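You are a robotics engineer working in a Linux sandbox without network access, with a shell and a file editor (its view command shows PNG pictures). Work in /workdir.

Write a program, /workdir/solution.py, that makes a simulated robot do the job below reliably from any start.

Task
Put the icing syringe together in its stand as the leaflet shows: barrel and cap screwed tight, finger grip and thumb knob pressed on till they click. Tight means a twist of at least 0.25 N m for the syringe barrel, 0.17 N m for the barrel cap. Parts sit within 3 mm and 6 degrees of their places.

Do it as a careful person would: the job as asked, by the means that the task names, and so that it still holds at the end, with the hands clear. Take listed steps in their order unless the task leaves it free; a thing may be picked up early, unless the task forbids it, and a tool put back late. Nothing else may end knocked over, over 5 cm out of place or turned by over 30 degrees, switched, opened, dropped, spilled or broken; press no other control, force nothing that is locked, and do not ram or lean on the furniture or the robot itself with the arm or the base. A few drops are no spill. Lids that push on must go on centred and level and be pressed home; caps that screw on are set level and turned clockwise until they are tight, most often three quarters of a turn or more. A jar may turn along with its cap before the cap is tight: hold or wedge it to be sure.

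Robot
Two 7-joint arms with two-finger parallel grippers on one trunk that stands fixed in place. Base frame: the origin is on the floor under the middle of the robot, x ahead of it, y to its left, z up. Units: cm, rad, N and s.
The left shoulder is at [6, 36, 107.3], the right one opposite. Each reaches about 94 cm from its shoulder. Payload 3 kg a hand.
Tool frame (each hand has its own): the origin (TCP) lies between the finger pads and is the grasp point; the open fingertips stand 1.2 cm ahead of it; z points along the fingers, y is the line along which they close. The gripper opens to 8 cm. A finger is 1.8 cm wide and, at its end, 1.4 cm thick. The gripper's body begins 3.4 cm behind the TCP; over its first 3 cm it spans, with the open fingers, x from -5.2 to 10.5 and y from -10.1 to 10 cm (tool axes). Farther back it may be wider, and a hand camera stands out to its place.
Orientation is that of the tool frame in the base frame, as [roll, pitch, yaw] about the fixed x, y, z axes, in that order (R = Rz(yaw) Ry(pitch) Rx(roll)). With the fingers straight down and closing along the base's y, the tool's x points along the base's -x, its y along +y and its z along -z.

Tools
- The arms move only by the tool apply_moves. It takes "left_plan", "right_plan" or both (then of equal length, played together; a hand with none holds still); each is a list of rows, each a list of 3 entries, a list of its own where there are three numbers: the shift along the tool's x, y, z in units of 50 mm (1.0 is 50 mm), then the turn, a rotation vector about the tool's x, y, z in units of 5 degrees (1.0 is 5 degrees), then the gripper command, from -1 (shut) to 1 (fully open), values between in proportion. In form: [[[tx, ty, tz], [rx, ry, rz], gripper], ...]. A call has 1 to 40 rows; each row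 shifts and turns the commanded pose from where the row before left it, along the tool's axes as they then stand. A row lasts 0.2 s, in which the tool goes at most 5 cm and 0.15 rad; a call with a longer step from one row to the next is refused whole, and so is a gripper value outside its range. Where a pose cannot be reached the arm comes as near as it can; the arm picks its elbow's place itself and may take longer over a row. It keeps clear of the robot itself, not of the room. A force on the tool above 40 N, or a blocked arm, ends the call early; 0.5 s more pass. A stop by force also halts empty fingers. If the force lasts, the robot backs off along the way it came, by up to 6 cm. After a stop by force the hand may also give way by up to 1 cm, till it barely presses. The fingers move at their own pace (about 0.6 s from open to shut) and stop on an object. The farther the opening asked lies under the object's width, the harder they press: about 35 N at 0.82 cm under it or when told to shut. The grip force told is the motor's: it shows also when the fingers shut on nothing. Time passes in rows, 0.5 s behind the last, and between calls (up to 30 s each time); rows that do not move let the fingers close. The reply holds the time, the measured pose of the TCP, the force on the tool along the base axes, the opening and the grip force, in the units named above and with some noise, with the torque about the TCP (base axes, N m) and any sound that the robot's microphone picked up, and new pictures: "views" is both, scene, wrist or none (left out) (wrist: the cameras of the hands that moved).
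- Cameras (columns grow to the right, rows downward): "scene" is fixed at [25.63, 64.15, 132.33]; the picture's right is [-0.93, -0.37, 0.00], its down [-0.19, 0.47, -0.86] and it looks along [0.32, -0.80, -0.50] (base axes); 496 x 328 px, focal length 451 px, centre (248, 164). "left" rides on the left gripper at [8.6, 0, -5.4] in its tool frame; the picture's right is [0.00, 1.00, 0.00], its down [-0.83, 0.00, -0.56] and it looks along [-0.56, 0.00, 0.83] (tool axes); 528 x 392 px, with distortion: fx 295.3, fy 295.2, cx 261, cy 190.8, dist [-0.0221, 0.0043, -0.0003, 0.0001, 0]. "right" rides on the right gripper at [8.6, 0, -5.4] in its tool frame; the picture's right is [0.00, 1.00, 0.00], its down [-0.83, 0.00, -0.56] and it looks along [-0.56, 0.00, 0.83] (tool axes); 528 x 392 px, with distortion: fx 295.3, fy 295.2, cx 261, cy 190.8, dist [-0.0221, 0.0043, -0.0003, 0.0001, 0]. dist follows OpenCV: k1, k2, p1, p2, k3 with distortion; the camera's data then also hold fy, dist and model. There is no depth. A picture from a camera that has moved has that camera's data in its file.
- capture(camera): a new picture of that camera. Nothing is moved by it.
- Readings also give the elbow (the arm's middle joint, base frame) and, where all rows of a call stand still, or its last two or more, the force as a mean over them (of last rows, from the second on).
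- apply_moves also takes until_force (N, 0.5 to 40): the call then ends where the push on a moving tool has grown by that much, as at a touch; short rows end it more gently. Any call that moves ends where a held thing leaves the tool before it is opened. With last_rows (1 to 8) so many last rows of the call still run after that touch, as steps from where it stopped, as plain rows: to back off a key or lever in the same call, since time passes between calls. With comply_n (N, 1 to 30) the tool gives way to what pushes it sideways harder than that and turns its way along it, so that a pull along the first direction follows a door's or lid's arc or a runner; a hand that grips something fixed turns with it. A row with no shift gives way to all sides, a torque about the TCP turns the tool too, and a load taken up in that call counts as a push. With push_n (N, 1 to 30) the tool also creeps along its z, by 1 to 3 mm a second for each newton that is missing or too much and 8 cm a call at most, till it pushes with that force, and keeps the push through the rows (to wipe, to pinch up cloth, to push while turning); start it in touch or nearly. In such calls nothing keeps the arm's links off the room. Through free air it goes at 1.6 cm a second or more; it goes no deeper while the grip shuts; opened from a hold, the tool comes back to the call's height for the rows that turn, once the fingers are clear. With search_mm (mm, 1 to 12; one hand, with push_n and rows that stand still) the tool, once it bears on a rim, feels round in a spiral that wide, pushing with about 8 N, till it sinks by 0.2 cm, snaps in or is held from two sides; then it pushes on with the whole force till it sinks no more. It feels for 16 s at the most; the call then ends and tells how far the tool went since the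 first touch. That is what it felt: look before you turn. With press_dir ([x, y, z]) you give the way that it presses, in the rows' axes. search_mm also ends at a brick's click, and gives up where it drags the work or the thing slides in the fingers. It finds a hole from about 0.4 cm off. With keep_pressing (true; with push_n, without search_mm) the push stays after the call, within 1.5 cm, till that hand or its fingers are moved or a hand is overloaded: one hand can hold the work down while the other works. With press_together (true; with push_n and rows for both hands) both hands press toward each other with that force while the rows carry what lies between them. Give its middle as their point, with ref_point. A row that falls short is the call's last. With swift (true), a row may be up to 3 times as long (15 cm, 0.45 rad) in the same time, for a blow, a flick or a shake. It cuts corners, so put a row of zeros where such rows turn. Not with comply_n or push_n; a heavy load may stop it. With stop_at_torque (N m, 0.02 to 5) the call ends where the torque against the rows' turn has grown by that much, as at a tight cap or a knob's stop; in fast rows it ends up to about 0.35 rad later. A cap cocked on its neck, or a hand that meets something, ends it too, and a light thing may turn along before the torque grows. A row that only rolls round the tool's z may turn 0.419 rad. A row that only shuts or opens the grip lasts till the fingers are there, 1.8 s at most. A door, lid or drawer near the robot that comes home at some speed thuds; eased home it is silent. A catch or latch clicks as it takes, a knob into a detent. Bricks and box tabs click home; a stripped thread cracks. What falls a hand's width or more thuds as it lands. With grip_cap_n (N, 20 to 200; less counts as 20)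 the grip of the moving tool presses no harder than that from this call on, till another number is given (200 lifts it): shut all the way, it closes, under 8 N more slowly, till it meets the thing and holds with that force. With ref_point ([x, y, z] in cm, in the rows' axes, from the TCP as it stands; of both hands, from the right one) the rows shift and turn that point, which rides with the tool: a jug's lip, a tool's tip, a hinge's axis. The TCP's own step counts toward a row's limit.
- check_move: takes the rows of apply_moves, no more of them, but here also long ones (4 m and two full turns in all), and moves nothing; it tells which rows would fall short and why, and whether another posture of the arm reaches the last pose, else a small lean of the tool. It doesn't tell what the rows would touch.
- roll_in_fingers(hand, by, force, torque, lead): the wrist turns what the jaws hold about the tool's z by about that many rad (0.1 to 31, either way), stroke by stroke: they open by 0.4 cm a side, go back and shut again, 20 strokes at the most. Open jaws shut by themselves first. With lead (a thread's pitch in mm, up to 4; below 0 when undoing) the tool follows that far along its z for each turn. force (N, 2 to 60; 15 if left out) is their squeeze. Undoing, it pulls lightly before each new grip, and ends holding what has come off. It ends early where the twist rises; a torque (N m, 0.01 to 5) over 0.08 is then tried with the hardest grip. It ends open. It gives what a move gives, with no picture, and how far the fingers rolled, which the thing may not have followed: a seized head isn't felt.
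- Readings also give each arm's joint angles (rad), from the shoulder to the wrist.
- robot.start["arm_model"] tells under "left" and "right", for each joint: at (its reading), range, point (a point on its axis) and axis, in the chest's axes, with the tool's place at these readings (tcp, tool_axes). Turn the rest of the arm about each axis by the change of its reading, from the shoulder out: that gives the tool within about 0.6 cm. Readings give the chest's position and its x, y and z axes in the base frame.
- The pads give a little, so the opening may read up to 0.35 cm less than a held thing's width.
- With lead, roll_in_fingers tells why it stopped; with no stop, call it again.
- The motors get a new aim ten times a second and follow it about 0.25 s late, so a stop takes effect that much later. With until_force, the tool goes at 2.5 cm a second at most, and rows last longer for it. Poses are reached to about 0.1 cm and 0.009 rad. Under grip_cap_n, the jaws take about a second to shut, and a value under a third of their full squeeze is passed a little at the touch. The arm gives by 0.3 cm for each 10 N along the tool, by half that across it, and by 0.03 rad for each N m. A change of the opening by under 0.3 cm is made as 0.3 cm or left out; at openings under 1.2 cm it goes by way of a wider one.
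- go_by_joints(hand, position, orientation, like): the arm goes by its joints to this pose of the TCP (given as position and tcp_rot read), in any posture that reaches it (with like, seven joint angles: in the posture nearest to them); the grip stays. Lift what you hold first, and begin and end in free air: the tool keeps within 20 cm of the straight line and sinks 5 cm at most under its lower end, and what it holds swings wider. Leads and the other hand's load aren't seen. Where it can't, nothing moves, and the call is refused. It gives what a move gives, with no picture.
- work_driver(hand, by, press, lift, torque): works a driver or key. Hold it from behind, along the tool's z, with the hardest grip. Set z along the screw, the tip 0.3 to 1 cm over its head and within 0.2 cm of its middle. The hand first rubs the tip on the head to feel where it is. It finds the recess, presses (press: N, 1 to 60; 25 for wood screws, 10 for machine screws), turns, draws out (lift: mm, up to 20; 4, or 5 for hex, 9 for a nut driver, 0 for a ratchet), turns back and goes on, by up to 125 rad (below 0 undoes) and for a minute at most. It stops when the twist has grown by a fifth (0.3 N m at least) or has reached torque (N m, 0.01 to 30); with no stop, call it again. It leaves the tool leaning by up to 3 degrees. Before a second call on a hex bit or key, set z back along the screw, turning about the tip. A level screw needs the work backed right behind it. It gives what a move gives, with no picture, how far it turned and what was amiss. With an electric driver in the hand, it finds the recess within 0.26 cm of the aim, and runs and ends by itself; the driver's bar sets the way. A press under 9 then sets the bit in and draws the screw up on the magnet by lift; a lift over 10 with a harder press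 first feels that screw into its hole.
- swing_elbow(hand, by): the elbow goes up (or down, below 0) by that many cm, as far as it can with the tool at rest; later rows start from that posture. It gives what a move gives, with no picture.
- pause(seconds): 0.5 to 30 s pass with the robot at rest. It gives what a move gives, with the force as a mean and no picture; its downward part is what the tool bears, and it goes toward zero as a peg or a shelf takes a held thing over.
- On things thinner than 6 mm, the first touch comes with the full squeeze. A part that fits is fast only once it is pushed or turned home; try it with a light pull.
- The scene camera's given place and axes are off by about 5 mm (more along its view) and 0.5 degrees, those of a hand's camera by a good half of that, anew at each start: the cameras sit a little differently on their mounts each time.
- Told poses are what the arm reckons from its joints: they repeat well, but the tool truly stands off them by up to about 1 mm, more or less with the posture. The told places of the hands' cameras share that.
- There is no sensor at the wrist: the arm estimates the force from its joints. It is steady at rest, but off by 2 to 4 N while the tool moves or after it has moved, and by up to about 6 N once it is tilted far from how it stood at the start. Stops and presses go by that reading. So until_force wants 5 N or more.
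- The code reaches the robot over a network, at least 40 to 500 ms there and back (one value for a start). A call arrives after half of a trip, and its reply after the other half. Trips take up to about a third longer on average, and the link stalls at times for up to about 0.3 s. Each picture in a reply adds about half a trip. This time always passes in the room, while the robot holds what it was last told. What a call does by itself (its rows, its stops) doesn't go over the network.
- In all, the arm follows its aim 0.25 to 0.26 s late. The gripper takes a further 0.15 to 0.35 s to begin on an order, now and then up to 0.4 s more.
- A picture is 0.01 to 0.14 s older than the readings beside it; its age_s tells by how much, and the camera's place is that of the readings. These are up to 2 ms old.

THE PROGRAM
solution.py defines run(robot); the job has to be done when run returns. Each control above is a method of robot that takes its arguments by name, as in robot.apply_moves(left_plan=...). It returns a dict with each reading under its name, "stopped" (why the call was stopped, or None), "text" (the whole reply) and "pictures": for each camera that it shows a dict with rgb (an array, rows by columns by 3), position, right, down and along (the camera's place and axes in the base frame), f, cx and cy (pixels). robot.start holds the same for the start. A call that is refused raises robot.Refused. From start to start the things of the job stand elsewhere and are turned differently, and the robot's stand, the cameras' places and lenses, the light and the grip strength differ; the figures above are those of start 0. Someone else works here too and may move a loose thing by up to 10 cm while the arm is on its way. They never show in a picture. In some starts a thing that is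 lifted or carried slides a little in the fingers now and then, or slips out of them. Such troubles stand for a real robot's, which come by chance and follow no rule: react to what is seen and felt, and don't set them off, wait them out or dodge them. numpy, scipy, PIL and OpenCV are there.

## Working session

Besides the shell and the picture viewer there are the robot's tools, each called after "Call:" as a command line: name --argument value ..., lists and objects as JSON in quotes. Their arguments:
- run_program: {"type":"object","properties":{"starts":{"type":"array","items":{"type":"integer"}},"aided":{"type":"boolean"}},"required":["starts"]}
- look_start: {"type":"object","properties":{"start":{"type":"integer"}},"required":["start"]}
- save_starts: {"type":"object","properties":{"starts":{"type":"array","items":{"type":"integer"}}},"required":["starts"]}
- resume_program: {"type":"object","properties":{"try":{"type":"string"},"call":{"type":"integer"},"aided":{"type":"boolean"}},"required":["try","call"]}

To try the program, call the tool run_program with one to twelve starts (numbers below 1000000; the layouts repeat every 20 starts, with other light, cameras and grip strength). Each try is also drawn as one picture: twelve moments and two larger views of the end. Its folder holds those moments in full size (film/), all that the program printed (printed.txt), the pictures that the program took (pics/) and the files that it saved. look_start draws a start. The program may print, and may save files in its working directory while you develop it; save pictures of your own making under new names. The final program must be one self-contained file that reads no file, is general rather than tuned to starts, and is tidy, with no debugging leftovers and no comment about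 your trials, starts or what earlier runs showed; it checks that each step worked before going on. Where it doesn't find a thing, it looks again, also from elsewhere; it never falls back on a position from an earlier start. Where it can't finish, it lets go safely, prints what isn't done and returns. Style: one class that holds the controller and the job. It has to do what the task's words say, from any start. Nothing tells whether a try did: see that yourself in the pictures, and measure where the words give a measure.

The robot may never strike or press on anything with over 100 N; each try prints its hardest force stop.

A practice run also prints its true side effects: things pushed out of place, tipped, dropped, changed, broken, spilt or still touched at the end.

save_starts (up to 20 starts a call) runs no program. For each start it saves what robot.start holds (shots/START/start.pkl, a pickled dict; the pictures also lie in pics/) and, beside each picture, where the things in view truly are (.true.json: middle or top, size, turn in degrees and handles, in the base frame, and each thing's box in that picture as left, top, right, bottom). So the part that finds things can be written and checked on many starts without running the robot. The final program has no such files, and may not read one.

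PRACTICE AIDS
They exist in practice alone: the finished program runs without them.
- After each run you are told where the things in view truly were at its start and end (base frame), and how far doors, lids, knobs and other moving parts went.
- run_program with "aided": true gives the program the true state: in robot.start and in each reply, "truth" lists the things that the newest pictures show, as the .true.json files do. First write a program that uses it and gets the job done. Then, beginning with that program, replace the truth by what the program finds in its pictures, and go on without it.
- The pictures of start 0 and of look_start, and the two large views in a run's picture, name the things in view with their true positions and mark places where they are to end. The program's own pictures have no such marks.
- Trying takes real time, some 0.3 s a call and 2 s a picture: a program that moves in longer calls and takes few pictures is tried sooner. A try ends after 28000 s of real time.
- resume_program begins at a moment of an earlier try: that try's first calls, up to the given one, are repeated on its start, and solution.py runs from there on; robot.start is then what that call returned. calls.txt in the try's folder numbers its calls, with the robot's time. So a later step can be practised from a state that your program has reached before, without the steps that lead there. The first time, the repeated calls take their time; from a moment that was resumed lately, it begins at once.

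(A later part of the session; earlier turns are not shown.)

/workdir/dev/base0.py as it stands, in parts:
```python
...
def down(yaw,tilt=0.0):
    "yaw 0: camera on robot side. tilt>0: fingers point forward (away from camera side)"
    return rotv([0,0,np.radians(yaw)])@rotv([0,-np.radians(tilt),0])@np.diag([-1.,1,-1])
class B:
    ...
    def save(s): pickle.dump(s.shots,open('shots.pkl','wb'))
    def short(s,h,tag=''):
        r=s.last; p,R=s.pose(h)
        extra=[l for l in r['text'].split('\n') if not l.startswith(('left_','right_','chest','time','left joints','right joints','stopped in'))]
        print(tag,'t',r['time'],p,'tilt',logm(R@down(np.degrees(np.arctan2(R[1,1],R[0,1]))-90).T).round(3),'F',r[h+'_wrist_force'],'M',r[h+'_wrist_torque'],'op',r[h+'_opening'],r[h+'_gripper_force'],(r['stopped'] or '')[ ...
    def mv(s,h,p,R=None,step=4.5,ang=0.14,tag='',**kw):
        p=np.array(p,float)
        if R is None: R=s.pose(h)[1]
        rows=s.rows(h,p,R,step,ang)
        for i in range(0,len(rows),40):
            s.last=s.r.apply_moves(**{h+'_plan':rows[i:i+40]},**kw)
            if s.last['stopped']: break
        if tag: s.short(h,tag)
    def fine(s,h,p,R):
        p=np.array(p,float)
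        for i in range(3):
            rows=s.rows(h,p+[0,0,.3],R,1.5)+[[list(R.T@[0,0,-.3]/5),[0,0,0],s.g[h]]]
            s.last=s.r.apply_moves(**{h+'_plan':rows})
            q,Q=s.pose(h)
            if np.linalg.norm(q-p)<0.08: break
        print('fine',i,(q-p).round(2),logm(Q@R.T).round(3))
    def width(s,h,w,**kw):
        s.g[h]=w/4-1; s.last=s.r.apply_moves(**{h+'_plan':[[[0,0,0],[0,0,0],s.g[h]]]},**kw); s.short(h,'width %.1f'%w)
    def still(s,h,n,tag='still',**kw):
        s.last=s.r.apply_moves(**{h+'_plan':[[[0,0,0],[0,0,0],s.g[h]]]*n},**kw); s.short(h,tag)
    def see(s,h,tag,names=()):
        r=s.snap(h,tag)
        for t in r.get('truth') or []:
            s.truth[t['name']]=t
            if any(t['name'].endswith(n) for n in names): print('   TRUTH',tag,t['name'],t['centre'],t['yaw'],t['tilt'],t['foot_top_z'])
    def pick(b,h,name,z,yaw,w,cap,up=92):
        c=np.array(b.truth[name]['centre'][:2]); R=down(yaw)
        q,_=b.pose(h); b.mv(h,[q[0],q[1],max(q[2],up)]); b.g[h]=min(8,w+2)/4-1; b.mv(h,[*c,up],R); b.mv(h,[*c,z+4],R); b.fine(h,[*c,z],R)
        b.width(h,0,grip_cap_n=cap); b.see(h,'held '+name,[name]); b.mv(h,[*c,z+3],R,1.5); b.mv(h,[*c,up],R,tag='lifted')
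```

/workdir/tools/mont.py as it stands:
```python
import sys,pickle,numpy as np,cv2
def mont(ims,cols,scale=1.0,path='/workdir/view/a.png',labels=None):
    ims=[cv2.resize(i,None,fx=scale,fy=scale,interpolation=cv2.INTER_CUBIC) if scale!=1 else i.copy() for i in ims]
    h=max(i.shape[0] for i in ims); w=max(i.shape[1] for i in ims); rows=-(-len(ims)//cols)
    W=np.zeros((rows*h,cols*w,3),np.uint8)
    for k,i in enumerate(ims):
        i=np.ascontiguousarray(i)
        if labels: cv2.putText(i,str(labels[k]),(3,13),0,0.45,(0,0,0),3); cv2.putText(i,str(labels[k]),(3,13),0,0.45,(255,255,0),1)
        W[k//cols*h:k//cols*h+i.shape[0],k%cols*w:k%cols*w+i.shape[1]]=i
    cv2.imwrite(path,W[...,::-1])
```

Call:
run_program --starts '[10,11,12,13,14,15,16,17,18,19]' --aided true

```text
start 10: the program ran to its end; ended at 38 s after 29 calls; force stops 0; side effects: none; picture: runs/011_start10/film.png
truly, at the start (base frame, cm): syringe stand middle [59.7, 2.3, 77.2], turned -88.0 degrees; nozzle ring middle [48.1, -5.3, 75.1], turned -53.0 degrees; star nozzle middle [65.9, -10.1, 76.8], turned -86.0 degrees; silicone seal middle [58.8, 27.1, 78.4], turned -87.0 degrees; syringe plunger middle [56.4, -10.3, 80.7], turned 36.0 degrees; syringe barrel middle [59.8, -22.0, 76.0], turned -100.0 degrees; barrel cap middle [45.5, 5.1, 75.4], turned 165.0 degrees; finger grip middle [49.9, 27.8, 75.3], turned -112.0 degrees; thumb knob middle [48.6, 13.2, 74.9], turned 132.0 degrees; nozzle holder middle [59.0, 23.5, 76.2], turned -87.0 degrees; light switch rocker middle [83.5, -15.0, 124.3], turned to 7.0 degrees (shut -7.0, open 7.0); roller cage middle [54.5, 43.4, 74.9], turned -72.0 degrees; syringe leaflet middle [76.9, 2.0, 88.3], turned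 -90.0 degrees; turntable leaflet middle [76.8, 57.5, 88.3], turned -90.0 degrees
truly, at the end (base frame, cm): syringe stand middle [59.7, 2.3, 77.2], turned -88.0 degrees; nozzle ring middle [48.1, -5.3, 75.1], turned -53.0 degrees; star nozzle middle [65.9, -10.1, 76.8], turned -86.0 degrees; silicone seal middle [58.8, 27.1, 78.4], turned -87.0 degrees; syringe plunger middle [56.4, -10.3, 80.7], turned 36.0 degrees; syringe barrel middle [59.8, -22.0, 76.0], turned -100.0 degrees; barrel cap middle [45.5, 5.1, 75.4], turned 165.0 degrees; finger grip middle [49.9, 27.8, 75.3], turned -112.0 degrees; thumb knob middle [48.6, 13.2, 74.9], turned 132.0 degrees; bronze bush middle [47.0, 52.5, 74.9], turned -90.0 degrees; roller cage middle [54.5, 43.4, 74.9], turned -72.0 degrees; turntable foot middle [56.5, 65.0, 77.1], turned -90.0 degrees; nozzle holder middle [59.0, 23.5, 76.2], turned -87.0 degrees
truly, parts that move: light switch rocker turns from -7 (shut) to 7 (open) degrees: 7 at the start, 7 to 7 on the way, 7 at the end

start 11: the program ran to its end; ended at 40 s after 29 calls; force stops 0; side effects: none; picture: runs/011_start11/film.png
truly, at the start (base frame, cm): syringe stand middle [61.2, 2.1, 77.2], turned -98.0 degrees; nozzle ring middle [48.7, -2.4, 75.1], turned 63.0 degrees; star nozzle middle [50.3, 26.7, 76.8], turned 46.0 degrees; silicone seal middle [59.5, 26.9, 78.4], turned -93.0 degrees; syringe plunger middle [62.8, -16.9, 80.7], turned 92.0 degrees; syringe barrel middle [46.2, -19.1, 76.0], turned -2.0 degrees; barrel cap middle [49.5, -11.3, 75.4], turned -7.0 degrees; finger grip middle [46.8, 7.8, 75.3], turned -107.0 degrees; thumb knob middle [56.6, -22.2, 74.9], turned 98.0 degrees; nozzle holder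 middle [59.3, 23.3, 76.2], turned -93.0 degrees; syringe leaflet middle [77.0, 0.9, 88.3], turned -90.0 degrees; roller cage middle [54.5, 43.4, 74.9], turned -72.0 degrees; turntable leaflet middle [76.8, 57.5, 88.3], turned -90.0 degrees
truly, at the end (base frame, cm): syringe stand middle [61.2, 2.1, 77.2], turned -98.0 degrees; nozzle ring middle [48.7, -2.4, 75.1], turned 63.0 degrees; star nozzle middle [50.3, 26.7, 76.8], turned 46.0 degrees; silicone seal middle [59.5, 26.9, 78.4], turned -93.0 degrees; syringe plunger middle [62.8, -16.9, 80.7], turned 92.0 degrees; syringe barrel middle [46.2, -19.1, 76.0], turned -2.0 degrees; barrel cap middle [49.5, -11.3, 75.4], turned -7.0 degrees; finger grip middle [46.8, 7.8, 75.3], turned -107.0 degrees; thumb knob middle [56.6, -22.2, 74.9], turned 98.0 degrees; bronze bush middle [47.0, 52.5, 74.9], turned -90.0 degrees; roller cage middle [54.5, 43.4, 74.9], turned -72.0 degrees; turntable foot middle [56.5, 65.0, 77.1], turned -90.0 degrees; nozzle holder middle [59.3, 23.3, 76.2], turned -93.0 degrees

start 12: the program ran to its end; ended at 42 s after 29 calls; force stops 0; side effects: none; picture: runs/011_start12/film.png
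truly, at the start (base frame, cm): syringe stand middle [55.6, 8.4, 77.2], turned -79.0 degrees; nozzle ring middle [43.7, 13.3, 75.1], turned -156.0 degrees; star nozzle middle [51.1, -4.7, 76.8], turned 145.0 degrees; silicone seal middle [57.3, 28.0, 78.4], turned -100.0 degrees; syringe plunger middle [56.1, -13.9, 80.7], turned -165.0 degrees; syringe barrel middle [42.6, -11.6, 76.0], turned -103.0 degrees; barrel cap middle [44.5, 4.3, 75.4], turned 88.0 degrees; finger grip middle [41.9, 28.7, 75.3], turned -5.0 degrees; thumb knob middle [38.1, 22.1, 74.9], turned -54.0 degrees; syringe leaflet middle [71.6, 3.3, 88.3], turned -91.0 degrees; nozzle holder middle [56.7, 24.4, 76.2], turned -100.0 degrees; roller cage middle [49.5, 48.4, 74.9], turned -72.0 degrees; turntable leaflet middle [71.8, 62.5, 88.3], turned -90.0 degrees
truly, at the end (base frame, cm): syringe stand middle [55.6, 8.4, 77.2], turned -79.0 degrees; nozzle ring middle [43.7, 13.3, 75.1], turned -156.0 degrees; star nozzle middle [51.1, -4.7, 76.8], turned 145.0 degrees; silicone seal middle [57.3, 28.0, 78.4], turned -100.0 degrees; syringe plunger middle [56.1, -13.9, 80.7], turned -165.0 degrees; syringe barrel middle [42.6, -11.6, 76.0], turned -103.0 degrees; barrel cap middle [44.5, 4.3, 75.4], turned 88.0 degrees; finger grip middle [41.9, 28.7, 75.3], turned -5.0 degrees; thumb knob middle [38.1, 22.1, 74.9], turned -54.0 degrees; roller cage middle [49.5, 48.4, 74.9], turned -72.0 degrees; nozzle holder middle [56.7, 24.4, 76.2], turned -100.0 degrees; turntable foot middle [51.5, 70.0, 77.1], turned -90.0 degrees

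start 13: the program ran to its end; ended at 42 s after 29 calls; force stops 0; side effects: none; picture: runs/011_start13/film.png
truly, at the start (base frame, cm): syringe stand middle [37.2, 3.1, 77.2], turned -82.0 degrees; nozzle ring middle [52.6, -8.4, 75.1], turned -32.0 degrees; star nozzle middle [49.7, 22.8, 76.8], turned 10.0 degrees; silicone seal middle [52.4, 13.9, 78.4], turned -91.0 degrees; syringe plunger middle [51.3, -29.4, 80.7], turned -149.0 degrees; syringe barrel middle [39.5, -13.5, 76.0], turned -67.0 degrees; barrel cap middle [37.7, -26.2, 75.4], turned 170.0 degrees; finger grip middle [41.7, 21.5, 75.3], turned 124.0 degrees; thumb knob middle [48.5, -21.3, 74.9], turned -57.0 degrees; syringe leaflet middle [66.7, -3.2, 88.3], turned -91.0 degrees; nozzle holder middle [52.4, 10.3, 76.2], turned -91.0 degrees; roller cage middle [44.5, 38.4, 74.9], turned -72.0 degrees
truly, at the end (base frame, cm): syringe stand middle [37.2, 3.1, 77.2], turned -82.0 degrees; nozzle ring middle [52.6, -8.4, 75.1], turned -32.0 degrees; star nozzle middle [49.7, 22.8, 76.8], turned 10.0 degrees; silicone seal middle [52.4, 13.9, 78.4], turned -91.0 degrees; syringe plunger middle [51.3, -29.4, 80.7], turned -149.0 degrees; syringe barrel middle [39.5, -13.5, 76.0], turned -67.0 degrees; barrel cap middle [37.7, -26.2, 75.4], turned 170.0 degrees; finger grip middle [41.7, 21.5, 75.3], turned 124.0 degrees; thumb knob middle [48.5, -21.3, 74.9], turned -57.0 degrees; roller cage middle [44.5, 38.4, 74.9], turned -72.0 degrees; turntable foot middle [46.5, 60.0, 77.1], turned -90.0 degrees; turntable leaflet middle [66.9, 52.5, 88.3], turned -90.0 degrees

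start 14: the program ran to its end; ended at 43 s after 29 calls; force stops 0; side effects: none; picture: runs/011_start14/film.png
truly, at the start (base frame, cm): syringe stand middle [51.2, 12.7, 77.2], turned -86.0 degrees; nozzle ring middle [67.9, 40.0, 75.1], turned -164.0 degrees; star nozzle middle [41.1, 28.9, 76.8], turned 103.0 degrees; silicone seal middle [53.3, 35.1, 78.4], turned -120.0 degrees; syringe plunger middle [58.7, -10.1, 80.7], turned -40.0 degrees; syringe barrel middle [49.7, -8.6, 76.0], turned 89.0 degrees; barrel cap middle [45.8, 2.1, 75.4], turned -88.0 degrees; finger grip middle [39.2, 12.8, 75.3], turned 47.0 degrees; thumb knob middle [39.7, 5.4, 74.9], turned 148.0 degrees; nozzle holder middle [51.5, 32.0, 76.2], turned -120.0 degrees; roller cage middle [49.5, 53.4, 74.9], turned -72.0 degrees; syringe leaflet middle [70.9, 10.5, 88.3], turned -91.0 degrees; turntable leaflet middle [71.9, 67.5, 88.3], turned -90.0 degrees
truly, at the end (base frame, cm): syringe stand middle [51.2, 12.7, 77.2], turned -86.0 degrees; nozzle ring middle [67.9, 40.0, 75.1], turned -164.0 degrees; star nozzle middle [41.1, 28.9, 76.8], turned 103.0 degrees; silicone seal middle [53.3, 35.1, 78.4], turned -120.0 degrees; syringe plunger middle [58.7, -10.1, 80.7], turned -40.0 degrees; syringe barrel middle [49.7, -8.6, 76.0], turned 89.0 degrees; barrel cap middle [45.8, 2.1, 75.4], turned -88.0 degrees; finger grip middle [39.2, 12.8, 75.3], turned 47.0 degrees; thumb knob middle [39.7, 5.4, 74.9], turned 148.0 degrees; roller cage middle [49.5, 53.4, 74.9], turned -72.0 degrees; nozzle holder middle [51.5, 32.0, 76.2], turned -120.0 degrees

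start 15: the program ran to its end; ended at 43 s after 29 calls; force stops 0; side effects: none; picture: runs/011_start15/film.png
truly, at the start (base frame, cm): syringe stand middle [49.0, -8.0, 77.2], turned -90.0 degrees; nozzle ring middle [53.6, -18.7, 75.1], turned 175.0 degrees; silicone seal middle [47.0, 11.9, 78.4], turned -87.0 degrees; syringe plunger middle [43.8, -26.0, 80.7], turned -1.0 degrees; syringe barrel middle [54.4, 9.0, 76.0], turned 94.0 degrees; barrel cap middle [36.0, -23.0, 75.4], turned -101.0 degrees; finger grip middle [35.4, -12.5, 75.3], turned 87.0 degrees; thumb knob middle [36.5, 8.1, 74.9], turned -52.0 degrees; nozzle holder middle [47.1, 8.3, 76.2], turned -87.0 degrees; syringe leaflet middle [66.9, -8.0, 88.3], turned -90.0 degrees; roller cage middle [44.5, 33.4, 74.9], turned -72.0 degrees; turntable leaflet middle [66.8, 47.5, 88.3], turned -90.0 degrees
truly, at the end (base frame, cm): syringe stand middle [49.0, -8.0, 77.2], turned -90.0 degrees; nozzle ring middle [53.6, -18.7, 75.1], turned 175.0 degrees; star nozzle middle [37.8, 18.7, 76.8], turned -64.0 degrees; silicone seal middle [47.0, 11.9, 78.4], turned -87.0 degrees; syringe plunger middle [43.8, -26.0, 80.7], turned -1.0 degrees; syringe barrel middle [54.4, 9.0, 76.0], turned 94.0 degrees; barrel cap middle [36.0, -23.0, 75.4], turned -101.0 degrees; finger grip middle [35.4, -12.5, 75.3], turned 87.0 degrees; thumb knob middle [36.5, 8.1, 74.9], turned -52.0 degrees; bronze bush middle [37.0, 42.5, 74.9], turned -90.0 degrees; roller cage middle [44.5, 33.4, 74.9], turned -72.0 degrees; turntable foot middle [46.5, 55.0, 77.1], turned -90.0 degrees; turntable leaflet middle [66.8, 47.5, 88.3], turned -90.0 degrees

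start 16: the program ran to its end; ended at 40 s after 29 calls; force stops 0; side effects: none; picture: runs/011_start16/film.png
truly, at the start (base frame, cm): syringe stand middle [55.1, 12.5, 77.2], turned 163.0 degrees; nozzle ring middle [45.5, 32.8, 75.1], turned 84.0 degrees; star nozzle middle [42.4, 12.6, 76.8], turned 167.0 degrees; silicone seal middle [59.1, 34.8, 78.4], turned -100.0 degrees; syringe plunger middle [45.7, -13.6, 80.7], turned 150.0 degrees; syringe barrel middle [44.9, -6.5, 76.0], turned 47.0 degrees; barrel cap middle [42.7, 3.9, 75.4], turned 86.0 degrees; finger grip middle [55.5, -2.7, 75.3], turned -134.0 degrees; thumb knob middle [58.5, -10.2, 74.9], turned 121.0 degrees; syringe leaflet middle [71.5, 15.9, 88.3], turned -90.0 degrees; nozzle holder middle [58.4, 31.2, 76.2], turned -100.0 degrees
truly, at the end (base frame, cm): syringe stand middle [55.1, 12.5, 77.2], turned 163.0 degrees; nozzle ring middle [45.5, 32.8, 75.1], turned 84.0 degrees; star nozzle middle [42.4, 12.6, 76.8], turned 167.0 degrees; silicone seal middle [59.1, 34.8, 78.4], turned -100.0 degrees; syringe plunger middle [45.7, -13.6, 80.7], turned 150.0 degrees; syringe barrel middle [44.9, -6.5, 76.0], turned 47.0 degrees; barrel cap middle [42.7, 3.9, 75.4], turned 86.0 degrees; finger grip middle [55.5, -2.7, 75.3], turned -134.0 degrees; thumb knob middle [58.5, -10.2, 74.9], turned 121.0 degrees; roller cage middle [49.5, 53.4, 74.9], turned -72.0 degrees; nozzle holder middle [58.4, 31.2, 76.2], turned -100.0 degrees

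start 17: the program ran to its end; ended at 49 s after 29 calls; force stops 0; side effects: none; picture: runs/011_start17/film.png
truly, at the start (base frame, cm): syringe stand middle [55.8, 7.5, 77.2], turned 82.0 degrees; nozzle ring middle [64.0, 41.8, 75.1], turned -104.0 degrees; star nozzle middle [44.8, 28.1, 76.8], turned 118.0 degrees; silicone seal middle [55.2, 28.3, 78.4], turned -72.0 degrees; syringe plunger middle [44.1, 4.8, 80.7], turned 95.0 degrees; syringe barrel middle [44.4, 20.0, 76.0], turned 158.0 degrees; barrel cap middle [44.0, -4.0, 75.4], turned 78.0 degrees; finger grip middle [38.7, 10.3, 75.3], turned 82.0 degrees; thumb knob middle [40.4, -11.8, 74.9], turned -50.0 degrees; nozzle holder middle [56.2, 24.9, 76.2], turned -72.0 degrees; roller cage middle [49.5, 53.4, 74.9], turned -72.0 degrees; syringe leaflet middle [71.9, 12.0, 88.3], turned -90.0 degrees; bronze bush middle [42.0, 62.5, 74.9], turned -90.0 degrees; turntable leaflet middle [71.8, 67.5, 88.3], turned -90.0 degrees
truly, at the end (base frame, cm): syringe stand middle [55.8, 7.5, 77.2], turned 82.0 degrees; nozzle ring middle [64.0, 41.8, 75.1], turned -104.0 degrees; star nozzle middle [44.8, 28.1, 76.8], turned 118.0 degrees; silicone seal middle [55.2, 28.3, 78.4], turned -72.0 degrees; syringe plunger middle [44.1, 4.8, 80.7], turned 95.0 degrees; syringe barrel middle [44.4, 20.0, 76.0], turned 158.0 degrees; barrel cap middle [44.0, -4.0, 75.4], turned 78.0 degrees; finger grip middle [38.7, 10.3, 75.3], turned 82.0 degrees; thumb knob middle [40.4, -11.8, 74.9], turned -50.0 degrees; roller cage middle [49.5, 53.4, 74.9], turned -72.0 degrees; nozzle holder middle [56.2, 24.9, 76.2], turned -72.0 degrees

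start 18: the program ran to its end; ended at 39 s after 29 calls; force stops 0; side effects: none; picture: runs/011_start18/film.png
truly, at the start (base frame, cm): syringe stand middle [58.9, -7.9, 77.2], turned 79.0 degrees; nozzle ring middle [49.7, 18.5, 75.1], turned 173.0 degrees; star nozzle middle [59.4, -19.3, 76.8], turned 140.0 degrees; silicone seal middle [60.7, 11.7, 78.4], turned -81.0 degrees; syringe plunger middle [52.5, 11.1, 80.7], turned -50.0 degrees; syringe barrel middle [61.1, -26.3, 76.0], turned 4.0 degrees; barrel cap middle [46.3, -12.9, 75.4], turned -162.0 degrees; finger grip middle [45.3, 4.5, 75.3], turned -81.0 degrees; thumb knob middle [50.7, -22.1, 74.9], turned 107.0 degrees; nozzle holder middle [61.2, 8.2, 76.2], turned -81.0 degrees; syringe leaflet middle [75.8, -8.3, 88.3], turned -90.0 degrees; roller cage middle [54.5, 33.4, 74.9], turned -72.0 degrees; turntable leaflet middle [76.8, 47.5, 88.3], turned -90.0 degrees
truly, at the end (base frame, cm): syringe stand middle [58.9, -7.9, 77.2], turned 79.0 degrees; nozzle ring middle [49.7, 18.5, 75.1], turned 173.0 degrees; star nozzle middle [59.4, -19.3, 76.8], turned 140.0 degrees; silicone seal middle [60.7, 11.7, 78.4], turned -81.0 degrees; syringe plunger middle [52.5, 11.1, 80.7], turned -50.0 degrees; syringe barrel middle [61.1, -26.3, 76.0], turned 4.0 degrees; barrel cap middle [46.3, -12.9, 75.4], turned -162.0 degrees; finger grip middle [45.3, 4.5, 75.3], turned -81.0 degrees; thumb knob middle [50.7, -22.1, 74.9], turned 107.0 degrees; bronze bush middle [47.0, 42.5, 74.9], turned -90.0 degrees; roller cage middle [54.5, 33.4, 74.9], turned -72.0 degrees; turntable foot middle [56.5, 55.0, 77.1], turned -90.0 degrees

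start 19: the program ran to its end; ended at 44 s after 29 calls; force stops 0; side effects: none; picture: runs/011_start19/film.png
truly, at the start (base frame, cm): syringe stand middle [50.1, -13.9, 77.2], turned 2.0 degrees; nozzle ring middle [41.2, -1.9, 75.1], turned 113.0 degrees; star nozzle middle [54.1, -0.7, 76.8], turned 119.0 degrees; silicone seal middle [56.9, 15.0, 78.4], turned -101.0 degrees; syringe plunger middle [39.9, -8.7, 80.7], turned -173.0 degrees; syringe barrel middle [52.4, -24.9, 76.0], turned -18.0 degrees; barrel cap middle [58.7, -32.2, 75.4], turned -94.0 degrees; finger grip middle [46.2, 12.6, 75.3], turned 137.0 degrees; thumb knob middle [49.9, -33.8, 74.9], turned 128.0 degrees; nozzle holder middle [56.2, 11.5, 76.2], turned -101.0 degrees; syringe leaflet middle [71.4, -7.4, 88.3], turned -90.0 degrees; roller cage middle [49.5, 33.4, 74.9], turned -72.0 degrees
truly, at the end (base frame, cm): syringe stand middle [50.1, -13.9, 77.2], turned 2.0 degrees; nozzle ring middle [41.2, -1.9, 75.1], turned 113.0 degrees; star nozzle middle [54.1, -0.7, 76.8], turned 119.0 degrees; silicone seal middle [56.9, 15.0, 78.4], turned -101.0 degrees; syringe plunger middle [39.9, -8.7, 80.7], turned -173.0 degrees; syringe barrel middle [52.4, -24.9, 76.0], turned -18.0 degrees; barrel cap middle [58.7, -32.2, 75.4], turned -94.0 degrees; finger grip middle [46.2, 12.6, 75.3], turned 137.0 degrees; thumb knob middle [49.9, -33.8, 74.9], turned 128.0 degrees; bronze bush middle [42.0, 42.5, 74.9], turned -90.0 degrees; roller cage middle [49.5, 33.4, 74.9], turned -72.0 degrees; turntable foot middle [51.5, 55.0, 77.1], turned -90.0 degrees; centre knob middle [40.5, 65.5, 74.7], turned -90.0 degrees; turntable leaflet middle [71.8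, 47.5, 88.3], turned -90.0 degrees
```

```bash
cd /workdir; cat > /tmp/m.py <<'E'
import sys,pickle; sys.path[:0]=['/workdir/tools']
from mont import mont
ims=[]
for s in (7,9,3):
    S=pickle.load(open(f'runs/010_start{s}/shots.pkl','rb'))
    ims+=[S[i]['pic']['rgb'] for i in (2,4,9,10)]
mont(ims,4,0.9)
E
python /tmp/m.py
```

```text
(no output)
```

View /workdir/view/a.png

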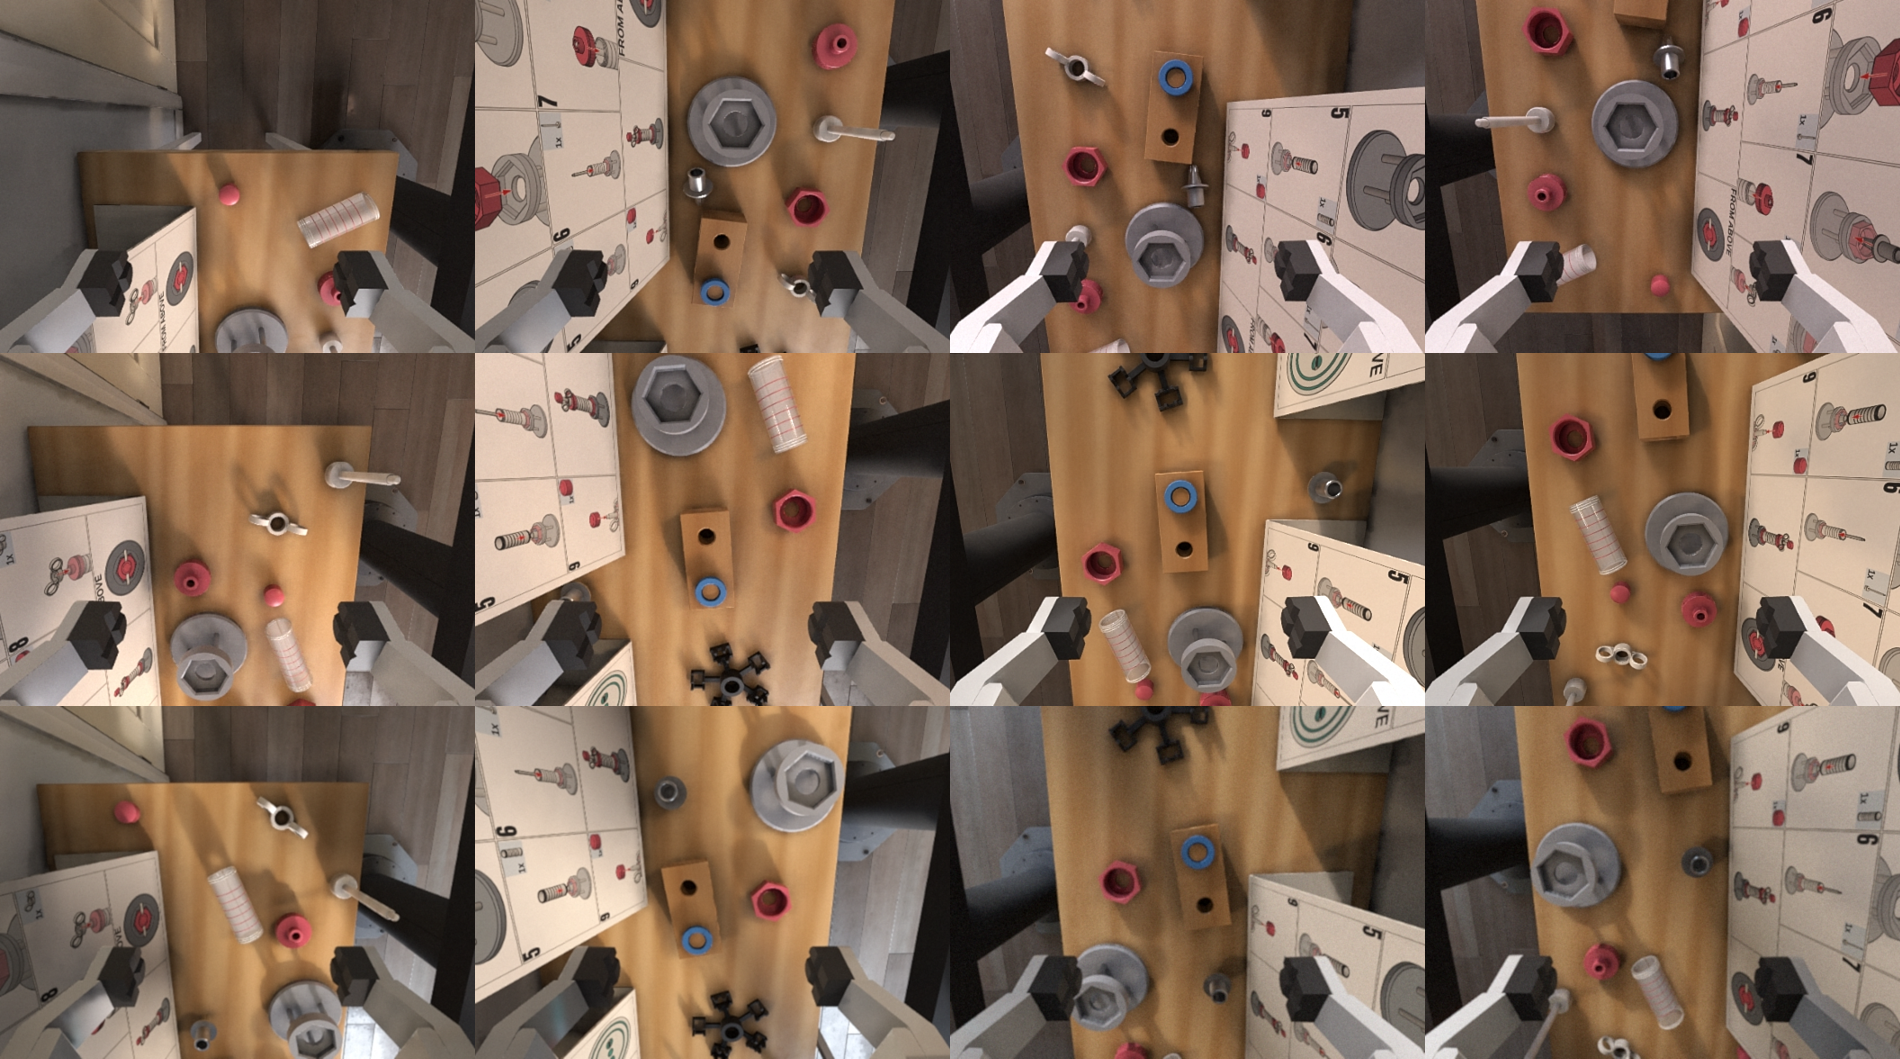

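```bash
cd /workdir; cat > dev/x5.py <<'E'
def run(robot):
    b=B(robot); T=b.truth; h='right'
    b.mv('left',[36,44,108],down(-40))
    S=np.array([55.6,8.4])
    b.pick(h,'nozzle ring',74+2.4,-156+30+120,5,30)
    R=down(-79+30+60); b.mv(h,[*S,92],R); b.fine(h,[*S,83.5],R)
    b.mv(h,[*S,81.5],R,0.3,until_force=8,tag='down')
    b.width(h,6.5); b.mv(h,[*S,92],R); b.see(h,'ring done',['ring','stand'])
    b.pick(h,'star nozzle',74+5.65+0.3,-61,2.1,25,95)
    R=down(20); b.mv(h,[*S,95],R); b.fine(h,[*S,86],R)
    b.mv(h,[*S,82.0],R,0.3,until_force=6,tag='down')
    b.width(h,4); b.mv(h,[*S,95],R); b.see(h,'nozzle done',['nozzle'])
    b.mv(h,[42,-25,100],R); h='left'
    b.pick(h,'silicone seal',78.2+1.2,0,4,20)
    R=down(0); b.mv(h,[*S,88],R); b.fine(h,[*S,84.4],R)
    b.mv(h,[*S,81.5],R,0.3,until_force=28,tag='down')
    b.width(h,5); b.mv(h,[*S,88],R); b.see(h,'seal done',['seal','nozzle'])
    b.mv(h,[36,44,108],R); h='right'
    c=np.array([42.6,-11.6,76.0]); a=np.radians(-103); d=np.array([np.cos(a),np.sin(a),0]); g=c+3*d
    b.g[h]=0.6
    b.mv(h,[42,-15,100],down(-60)); b.mv(h,[42,-15,100],down(-60,-30)); R=down(-103,-45); b.mv(h,g+[0,0,18],R,tag='above')
    b.mv(h,g+[0,0,5],R); b.mv(h,g,R,1.5,tag='at'); b.width(h,0,grip_cap_n=30); b.see(h,'held',['barrel'])
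    b.mv(h,g+[0,0,3],R,1); b.mv(h,g+[0,0,22],R); P=np.array([44,-12,100.]); b.mv(h,P,down(-30,-20)); b.mv(h,P,down(45,0)); b.mv(h,P,down(90,0));R=down(90,45); b.mv(h,P,R); print(b.last[h+'_joint angles'])
    b.mv(h,[44,-12,83],R); b.see(h,'over table',['barrel']); b.mv(h,[44,-12,81],R,0.3,until_force=6,tag='down'); b.width(h,6.5); b.mv(h,np.array([44,-12,82])-R[:,2]*6,R); b.see(h,'stood',['barrel'])
    b.mv(h,[44,-16,96],R); b.mv(h,[44,-12,96],down(90,0))
    b.pick(h,'syringe barrel',83,0,4,40,100); R=down(180)
    b.mv(h,[*S,100],down(90)); b.mv(h,[*S,100],R); b.fine(h,[*S,92.2],R); b.see(h,'over',['barrel'])
    b.mv(h,[*S,90],R,0.3,until_force=6,tag='touch')
    b.still(h,12,'push',push_n=27); b.see(h,'pushed',['barrel','seal','stand'])
    for i in range(10):
        b.last=robot.apply_moves(right_plan=[[[0,0,0],[0,0,1.5],-1]]*4,push_n=15,stop_at_torque=0.35); b.short(h,'turn'); print('   yaw',np.degrees(b.last[h+'_tcp_rot'][2]).round(1)); b.see(h,'turned',['barrel','stand','seal'])
        if b.last['stopped']: break
    b.save()
E
cat > tools/mk.sh <<'E'
(echo "import builtins; _log=open('log.txt','w'); print=lambda *a,**k: builtins.print(*a,file=_log,flush=True)"; cat dev/base0.py $1) > solution.py
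E
sh tools/mk.sh dev/x5.py
```

```text
(no output)
```

Call:
run_program --starts '[12]' --aided true

```text
start 12: the program ran to its end; ended at 154 s after 108 calls; force stops 0; side effects: sy barrel is still touched; picture: runs/012_start12/film.png
truly, at the start (base frame, cm): syringe stand middle [55.6, 8.4, 77.2], turned -79.0 degrees; nozzle ring middle [43.7, 13.3, 75.1], turned -156.0 degrees; star nozzle middle [51.1, -4.7, 76.8], turned 145.0 degrees; silicone seal middle [57.3, 28.0, 78.4], turned -100.0 degrees; syringe plunger middle [56.1, -13.9, 80.7], turned -165.0 degrees; syringe barrel middle [42.6, -11.6, 76.0], turned -103.0 degrees; barrel cap middle [44.5, 4.3, 75.4], turned 88.0 degrees; finger grip middle [41.9, 28.7, 75.3], turned -5.0 degrees; thumb knob middle [38.1, 22.1, 74.9], turned -54.0 degrees; syringe leaflet middle [71.6, 3.3, 88.3], turned -91.0 degrees; nozzle holder middle [56.7, 24.4, 76.2], turned -100.0 degrees; roller cage middle [49.5, 48.4, 74.9], turned -72.0 degrees; turntable leaflet middle [71.8, 62.5, 88.3], turned -90.0 degrees
truly, at the end (base frame, cm): syringe stand middle [55.6, 8.4, 77.2], turned -79.0 degrees; nozzle ring middle [55.6, 8.4, 80.6], turned 159.0 degrees; star nozzle middle [52.4, 16.2, 75.7], turned -104.0 degrees; silicone seal middle [55.7, 8.3, 80.3], turned -150.0 degrees; syringe plunger middle [56.1, -13.9, 80.7], turned -165.0 degrees; syringe barrel middle [55.7, 8.4, 85.6], turned 157.0 degrees; barrel cap middle [44.5, 4.3, 75.4], turned 88.0 degrees; finger grip middle [41.9, 28.7, 75.3], turned -5.0 degrees; thumb knob middle [38.1, 22.1, 74.9], turned -54.0 degrees; syringe leaflet middle [71.6, 3.3, 88.3], turned -91.0 degrees; nozzle holder middle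 [56.7, 24.6, 76.2], turned -100.0 degrees
```

```bash
cd /workdir; cut -c1-260 runs/012_start12/log.txt; tail -3 runs/012_start12/calls.txt
```

```text
fine 1 [0.   0.   0.07] [-0.004  0.002  0.   ]
width 0.0 t 10.5 [43.65 13.37 76.48] tilt [-0.004 -0.005  0.   ] F [-1.6, 1.0, 0.8] M [0.01, -0.02, -0.1] op 4.95 28.1  []
   TRUTH held nozzle ring nozzle ring [43.7, 13.4, 75.1] -156.0 0 [74.0, 76.1]
lifted t 13.2 [43.66 13.37 92.05] tilt [-0.002 -0.002  0.   ] F [-1.0, -0.6, 1.0] M [0.13, -0.05, 0.24] op 4.92 27.0  []
fine 0 [ 0.   -0.05  0.03] [-0.003 -0.003  0.002]
down t 18.5 [55.53  8.44 82.54] tilt [0.005 0.001 0.   ] F [-1.0, 0.9, 2.5] M [0.07, -0.04, 0.11] op 0.0 27.2 stopped in row 6 (right hand): the force on the tool changed by as much as was asked; the commanded  []
width 6.5 t 20.0 [55.62  8.37 82.52] tilt [0.005 0.006 0.   ] F [-0.5, 0.6, 1.2] M [0.13, -0.03, 0.07] op 6.47 0.0  []
   TRUTH ring done syringe stand [55.6, 8.4, 77.2] -79.0 0 [74.0, 80.5]
   TRUTH ring done nozzle ring [56.4, 5.5, 81.6] -171.0 0 [80.5, 82.6]
fine 0 [ 0.04 -0.03  0.03] [-0.005  0.001 -0.005]
width 0.0 t 30.4 [51.14 -4.73 80.  ] tilt [-0.005  0.001  0.   ] F [-1.5, -0.2, -0.3] M [0.27, -0.23, 0.24] op 1.98 20.5  []
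   TRUTH held star nozzle star nozzle [51.1, -4.7, 76.9] 143.0 0 [74.0, 79.7]
lifted t 33.0 [51.06 -4.66 95.  ] tilt [-0.003  0.     0.   ] F [-1.6, 1.2, 1.4] M [0.03, -0.23, 0.08] op 1.98 20.8  []
fine 2 [0.07 0.   0.13] [ 0.007  0.005 -0.003]
down t 41.4 [55.73  8.48 86.02] tilt [ 0.01   0.004 -0.   ] F [-0.4, -0.2, 0.7] M [-0.05, -0.04, -0.07] op 2.01 21.4 stopped in row 3 (right hand): the force on the tool changed by as much as was asked; the commanded  []
width 4.0 t 42.7 [55.72  8.47 86.06] tilt [ 0.01   0.004 -0.   ] F [-0.4, -0.4, 0.5] M [0.01, -0.05, -0.06] op 4.03 0.1  []
   TRUTH nozzle done star nozzle [52.9, 16.7, 75.7] -112.0 63 [71.9, 79.4]
fine 1 [0.07 0.   0.  ] [-0.004  0.002  0.004]
width 0.0 t 57.5 [57.47 28.13 79.42] tilt [0.002 0.002 0.   ] F [-0.9, -0.9, -1.0] M [0.01, -0.03, -0.1] op 3.8 20.7  []
   TRUTH held silicone seal silicone seal [57.4, 28.1, 78.4] -101.0 0 [78.1, 78.7]
lifted t 60.1 [57.25 28.07 92.  ] tilt [ 0.002 -0.002 -0.   ] F [1.0, 0.6, -0.8] M [-0.08, 0.09, -0.23] op 3.8 20.6  []
fine 2 [-0.23  0.15 -0.46] [ 0.015  0.009 -0.002]
down t 67.7 [55.79  8.23 83.8 ] tilt [-0.004 -0.005  0.   ] F [0.0, 0.0, 0.9] M [-0.07, 0.17, -0.12] op 3.76 19.2 stopped in row 7 (left hand): the force on the tool changed by as much as was asked; the commanded p []
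width 5.0 t 69.2 [55.8   8.24 83.81] tilt [-0.004 -0.004  0.   ] F [0.5, -0.3, -0.3] M [-0.05, 0.16, -0.11] op 4.95 0.1  []
   TRUTH seal done star nozzle [52.4, 16.2, 75.7] -104.0 63 [71.9, 79.4]
   TRUTH seal done silicone seal [55.5, 8.4, 81.9] -107.0 23 [80.5, 83.3]
above t 79.7 [ 41.95 -14.54  93.95] tilt [ 0.76  -0.176 -0.   ] F [0.7, 0.0, 2.2] M [-0.18, 0.17, 0.13] op 6.4 0.1  []
at t 82.4 [ 41.98 -14.46  75.98] tilt [ 0.761 -0.181  0.   ] F [-1.0, -0.8, 1.8] M [0.1, 0.13, -0.06] op 6.4 0.0  []
width 0.0 t 84.1 [ 41.98 -14.56  75.96] tilt [ 0.759 -0.18   0.   ] F [-0.8, -1.1, 1.0] M [0.16, 0.11, -0.09] op 3.99 28.4  []
   TRUTH held syringe barrel [42.6, -11.6, 76.0] 165.0 90 [74.0, 78.0]
[0.571, -0.25, -0.18, 2.639, 1.124, 0.763, -2.051]
   TRUTH over table syringe barrel [43.9, -12.1, 79.9] -90.0 1 [74.9, 85.0]
down t 101.8 [ 44.01 -12.    82.03] tilt [ 0.782  0.006 -0.002] F [0.0, -1.9, -0.3] M [0.2, 0.15, 0.14] op 3.99 28.2 stopped in row 5 (right hand): the force on the tool changed by as much as was asked; the commanded  []
width 6.5 t 103.1 [ 44.01 -12.    82.03] tilt [ 0.782  0.004 -0.002] F [0.1, -2.0, 0.0] M [0.21, 0.15, 0.14] op 6.5 0.1  []
   TRUTH stood syringe barrel [43.9, -12.1, 79.0] -90.0 0 [74.0, 84.0]
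fine 1 [-0.02 -0.06 -0.04] [ 0.007 -0.006 -0.001]
width 0.0 t 117.7 [ 43.9  -12.15  82.97] tilt [ 0.007 -0.006 -0.   ] F [-0.6, -0.8, 1.5] M [0.24, -0.12, 0.02] op 3.99 35.1  []
   TRUTH held syringe barrel syringe barrel [43.9, -12.1, 79.0] -90.0 0 [74.0, 84.0]
lifted t 120.7 [ 43.98 -12.03 100.01] tilt [-0.004  0.    -0.   ] F [-0.6, 0.6, 1.1] M [0.13, 0.02, 0.09] op 3.99 35.0  []
fine 0 [0.03 0.03 0.  ] [ 0.006 -0.002  0.005]
   TRUTH over syringe barrel [55.5, 8.5, 88.2] 90.0 1 [83.2, 93.3]
touch t 130.9 [55.61  8.47 91.33] tilt [ 0.006 -0.003 -0.   ] F [1.7, -0.4, 0.3] M [0.15, 0.0, 0.23] op 3.99 35.1 stopped in row 6 (right hand): the force on the tool changed by as much as was asked; the commanded  []
push t 134.0 [55.8   8.6  90.88] tilt [ 0.009 -0.01  -0.   ] F [-0.8, -2.1, 27.0] M [0.19, 0.17, 0.04] op 3.99 34.7  []
   TRUTH pushed syringe stand [55.6, 8.4, 77.2] -79.0 0 [74.0, 80.5]
   TRUTH pushed silicone seal [55.6, 8.4, 81.6] -107.0 16 [80.6, 82.7]
   TRUTH pushed syringe barrel [55.6, 8.7, 86.9] 90.0 1 [81.9, 92.0]
turn t 136.2 [55.83  8.49 90.89] tilt [ 0.002 -0.013 -0.   ] F [0.2, -0.3, 14.9] M [-0.21, -0.16, 0.1] op 3.99 35.6  []
   yaw -29.9
   TRUTH turned syringe stand [55.6, 8.4, 77.2] -79.0 0 [74.0, 80.5]
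   TRUTH turned silicone seal [55.6, 8.3, 81.6] -136.0 15 [80.6, 82.6]
   TRUTH turned syringe barrel [55.7, 8.6, 86.9] 60.0 0 [81.9, 91.9]
turn t 138.4 [55.75  8.38 90.74] tilt [ 0.005 -0.005  0.   ] F [-1.2, -2.6, 13.4] M [0.43, 0.04, 0.25] op 3.99 34.5  []
   yaw -59.7
   TRUTH turned syringe stand [55.6, 8.4, 77.2] -79.0 0 [74.0, 80.5]
   TRUTH turned silicone seal [55.6, 8.4, 81.5] -147.0 7 [80.9, 82.1]
   TRUTH turned syringe barrel [55.7, 8.5, 86.8] 30.0 1 [81.8, 91.9]
turn t 140.2 [55.65  8.32 89.49] tilt [-0.003 -0.001 -0.   ] F [-2.0, 0.7, 5.8] M [-0.08, -0.11, 0.1] op 3.99 34.5  []
   yaw -89.6
   TRUTH turned syringe stand [55.6, 8.4, 77.2] -79.0 0 [74.0, 80.5]
   TRUTH turned silicone seal [55.7, 8.4, 80.3] -146.0 0 [80.0, 80.6]
   TRUTH turned syringe barrel [55.6, 8.4, 85.6] 1.0 0 [80.6, 90.6]
turn t 142.4 [55.63  8.41 89.51] tilt [-0.001 -0.001 -0.   ] F [-3.6, -3.7, 15.3] M [0.14, 0.09, 0.19] op 3.99 35.6  []
   yaw -119.4
   TRUTH turned syringe stand [55.6, 8.4, 77.2] -79.0 0 [74.0, 80.5]
   TRUTH turned silicone seal [55.7, 8.4, 80.3] -147.0 0 [80.0, 80.6]
   TRUTH turned syringe barrel [55.6, 8.5, 85.6] -29.0 0 [80.6, 90.6]
turn t 144.2 [55.63  8.42 89.51] tilt [ 0.001 -0.005  0.   ] F [-5.5, -2.5, 13.3] M [0.08, -0.13, 0.38] op 3.99 34.7  []
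   yaw -149.5
   TRUTH turned syringe stand [55.6, 8.4, 77.2] -79.0 0 [74.0, 80.5]
   TRUTH turned silicone seal [55.7, 8.4, 80.3] -147.0 0 [80.0, 80.6]
   TRUTH turned syringe barrel [55.6, 8.5, 85.6] -59.0 0 [80.6, 90.6]
turn t 146.0 [55.63  8.43 89.51] tilt [ 0.001 -0.01  -0.   ] F [-1.8, -3.3, 16.0] M [0.19, 0.09, 0.35] op 3.99 35.1  []
   yaw -179.5
   TRUTH turned syringe stand [55.6, 8.4, 77.2] -79.0 0 [74.0, 80.5]
   TRUTH turned silicone seal [55.7, 8.4, 80.3] -148.0 0 [80.0, 80.6]
   TRUTH turned syringe barrel [55.6, 8.4, 85.6] -89.0 0 [80.6, 90.6]
turn t 147.8 [55.66  8.46 89.51] tilt [-0.008 -0.006  0.   ] F [-1.6, -0.6, 14.3] M [-0.33, -0.03, 0.3] op 3.99 35.2  []
   yaw 150.3
   TRUTH turned syringe stand [55.6, 8.4, 77.2] -79.0 0 [74.0, 80.5]
   TRUTH turned silicone seal [55.7, 8.4, 80.3] -149.0 0 [80.0, 80.6]
   TRUTH turned syringe barrel [55.7, 8.4, 85.6] -119.0 0 [80.6, 90.6]
turn t 149.5 [55.67  8.46 89.49] tilt [-0.001 -0.007 -0.   ] F [-2.4, -1.2, 18.1] M [-0.05, 0.31, 0.49] op 3.99 35.3  []
   yaw 120.5
   TRUTH turned syringe stand [55.6, 8.4, 77.2] -79.0 0 [74.0, 80.5]
   TRUTH turned silicone seal [55.7, 8.3, 80.3] -149.0 0 [80.0, 80.6]
   TRUTH turned syringe barrel [55.7, 8.4, 85.6] -149.0 0 [80.6, 90.6]
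turn t 151.3 [55.71  8.51 89.51] tilt [ 0.001 -0.007  0.   ] F [-1.6, 0.7, 15.2] M [-0.26, -0.06, 0.16] op 3.99 34.9  []
   yaw 90.5
   TRUTH turned syringe stand [55.6, 8.4, 77.2] -79.0 0 [74.0, 80.5]
   TRUTH turned silicone seal [55.7, 8.3, 80.3] -149.0 0 [80.0, 80.6]
   TRUTH turned syringe barrel [55.7, 8.4, 85.6] -179.0 0 [80.6, 90.6]
turn t 153.5 [55.75  8.47 89.52] tilt [-0.002 -0.005  0.   ] F [-1.3, -0.6, 13.6] M [0.22, 0.01, 0.0] op 3.99 35.2  ['right hand out of reach, approached as far as the arm can: row 4 (row 4: joint 7 at its end (1 is at the shoulder); short by 0.0 cm and 0.105 
   yaw 66.4
   TRUTH turned syringe stand [55.6, 8.4, 77.2] -79.0 0 [74.0, 80.5]
   TRUTH turned silicone seal [55.7, 8.3, 80.3] -150.0 0 [80.0, 80.6]
   TRUTH turned syringe barrel [55.7, 8.4, 85.6] 157.0 0 [80.6, 90.6]
106 151.5 s capture
107 153.5 s apply_moves
108 153.7 s capture
```

```bash
cd /workdir; grep -n "" runs/012_start12/calls.txt | sed -n 1,22p | cut -c1-200; cat runs/012_start12/printed.txt | head
```

```text
1:1 2.0 s apply_moves
2:2 2.9 s apply_moves
3:3 5.0 s apply_moves
4:4 6.3 s apply_moves
5:5 7.8 s apply_moves
6:6 8.8 s apply_moves
7:7 10.5 s apply_moves
8:8 10.7 s capture
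9:9 11.9 s apply_moves
10:10 13.2 s apply_moves
11:11 14.5 s apply_moves
12:12 16.6 s apply_moves
13:13 18.5 s apply_moves
14:14 20.0 s apply_moves
15:15 21.3 s apply_moves
16:16 21.5 s capture
17:17 22.5 s apply_moves
18:18 25.2 s apply_moves
19:19 26.5 s apply_moves
20:20 28.0 s apply_moves
21:21 30.4 s apply_moves
22:22 30.5 s capture
```

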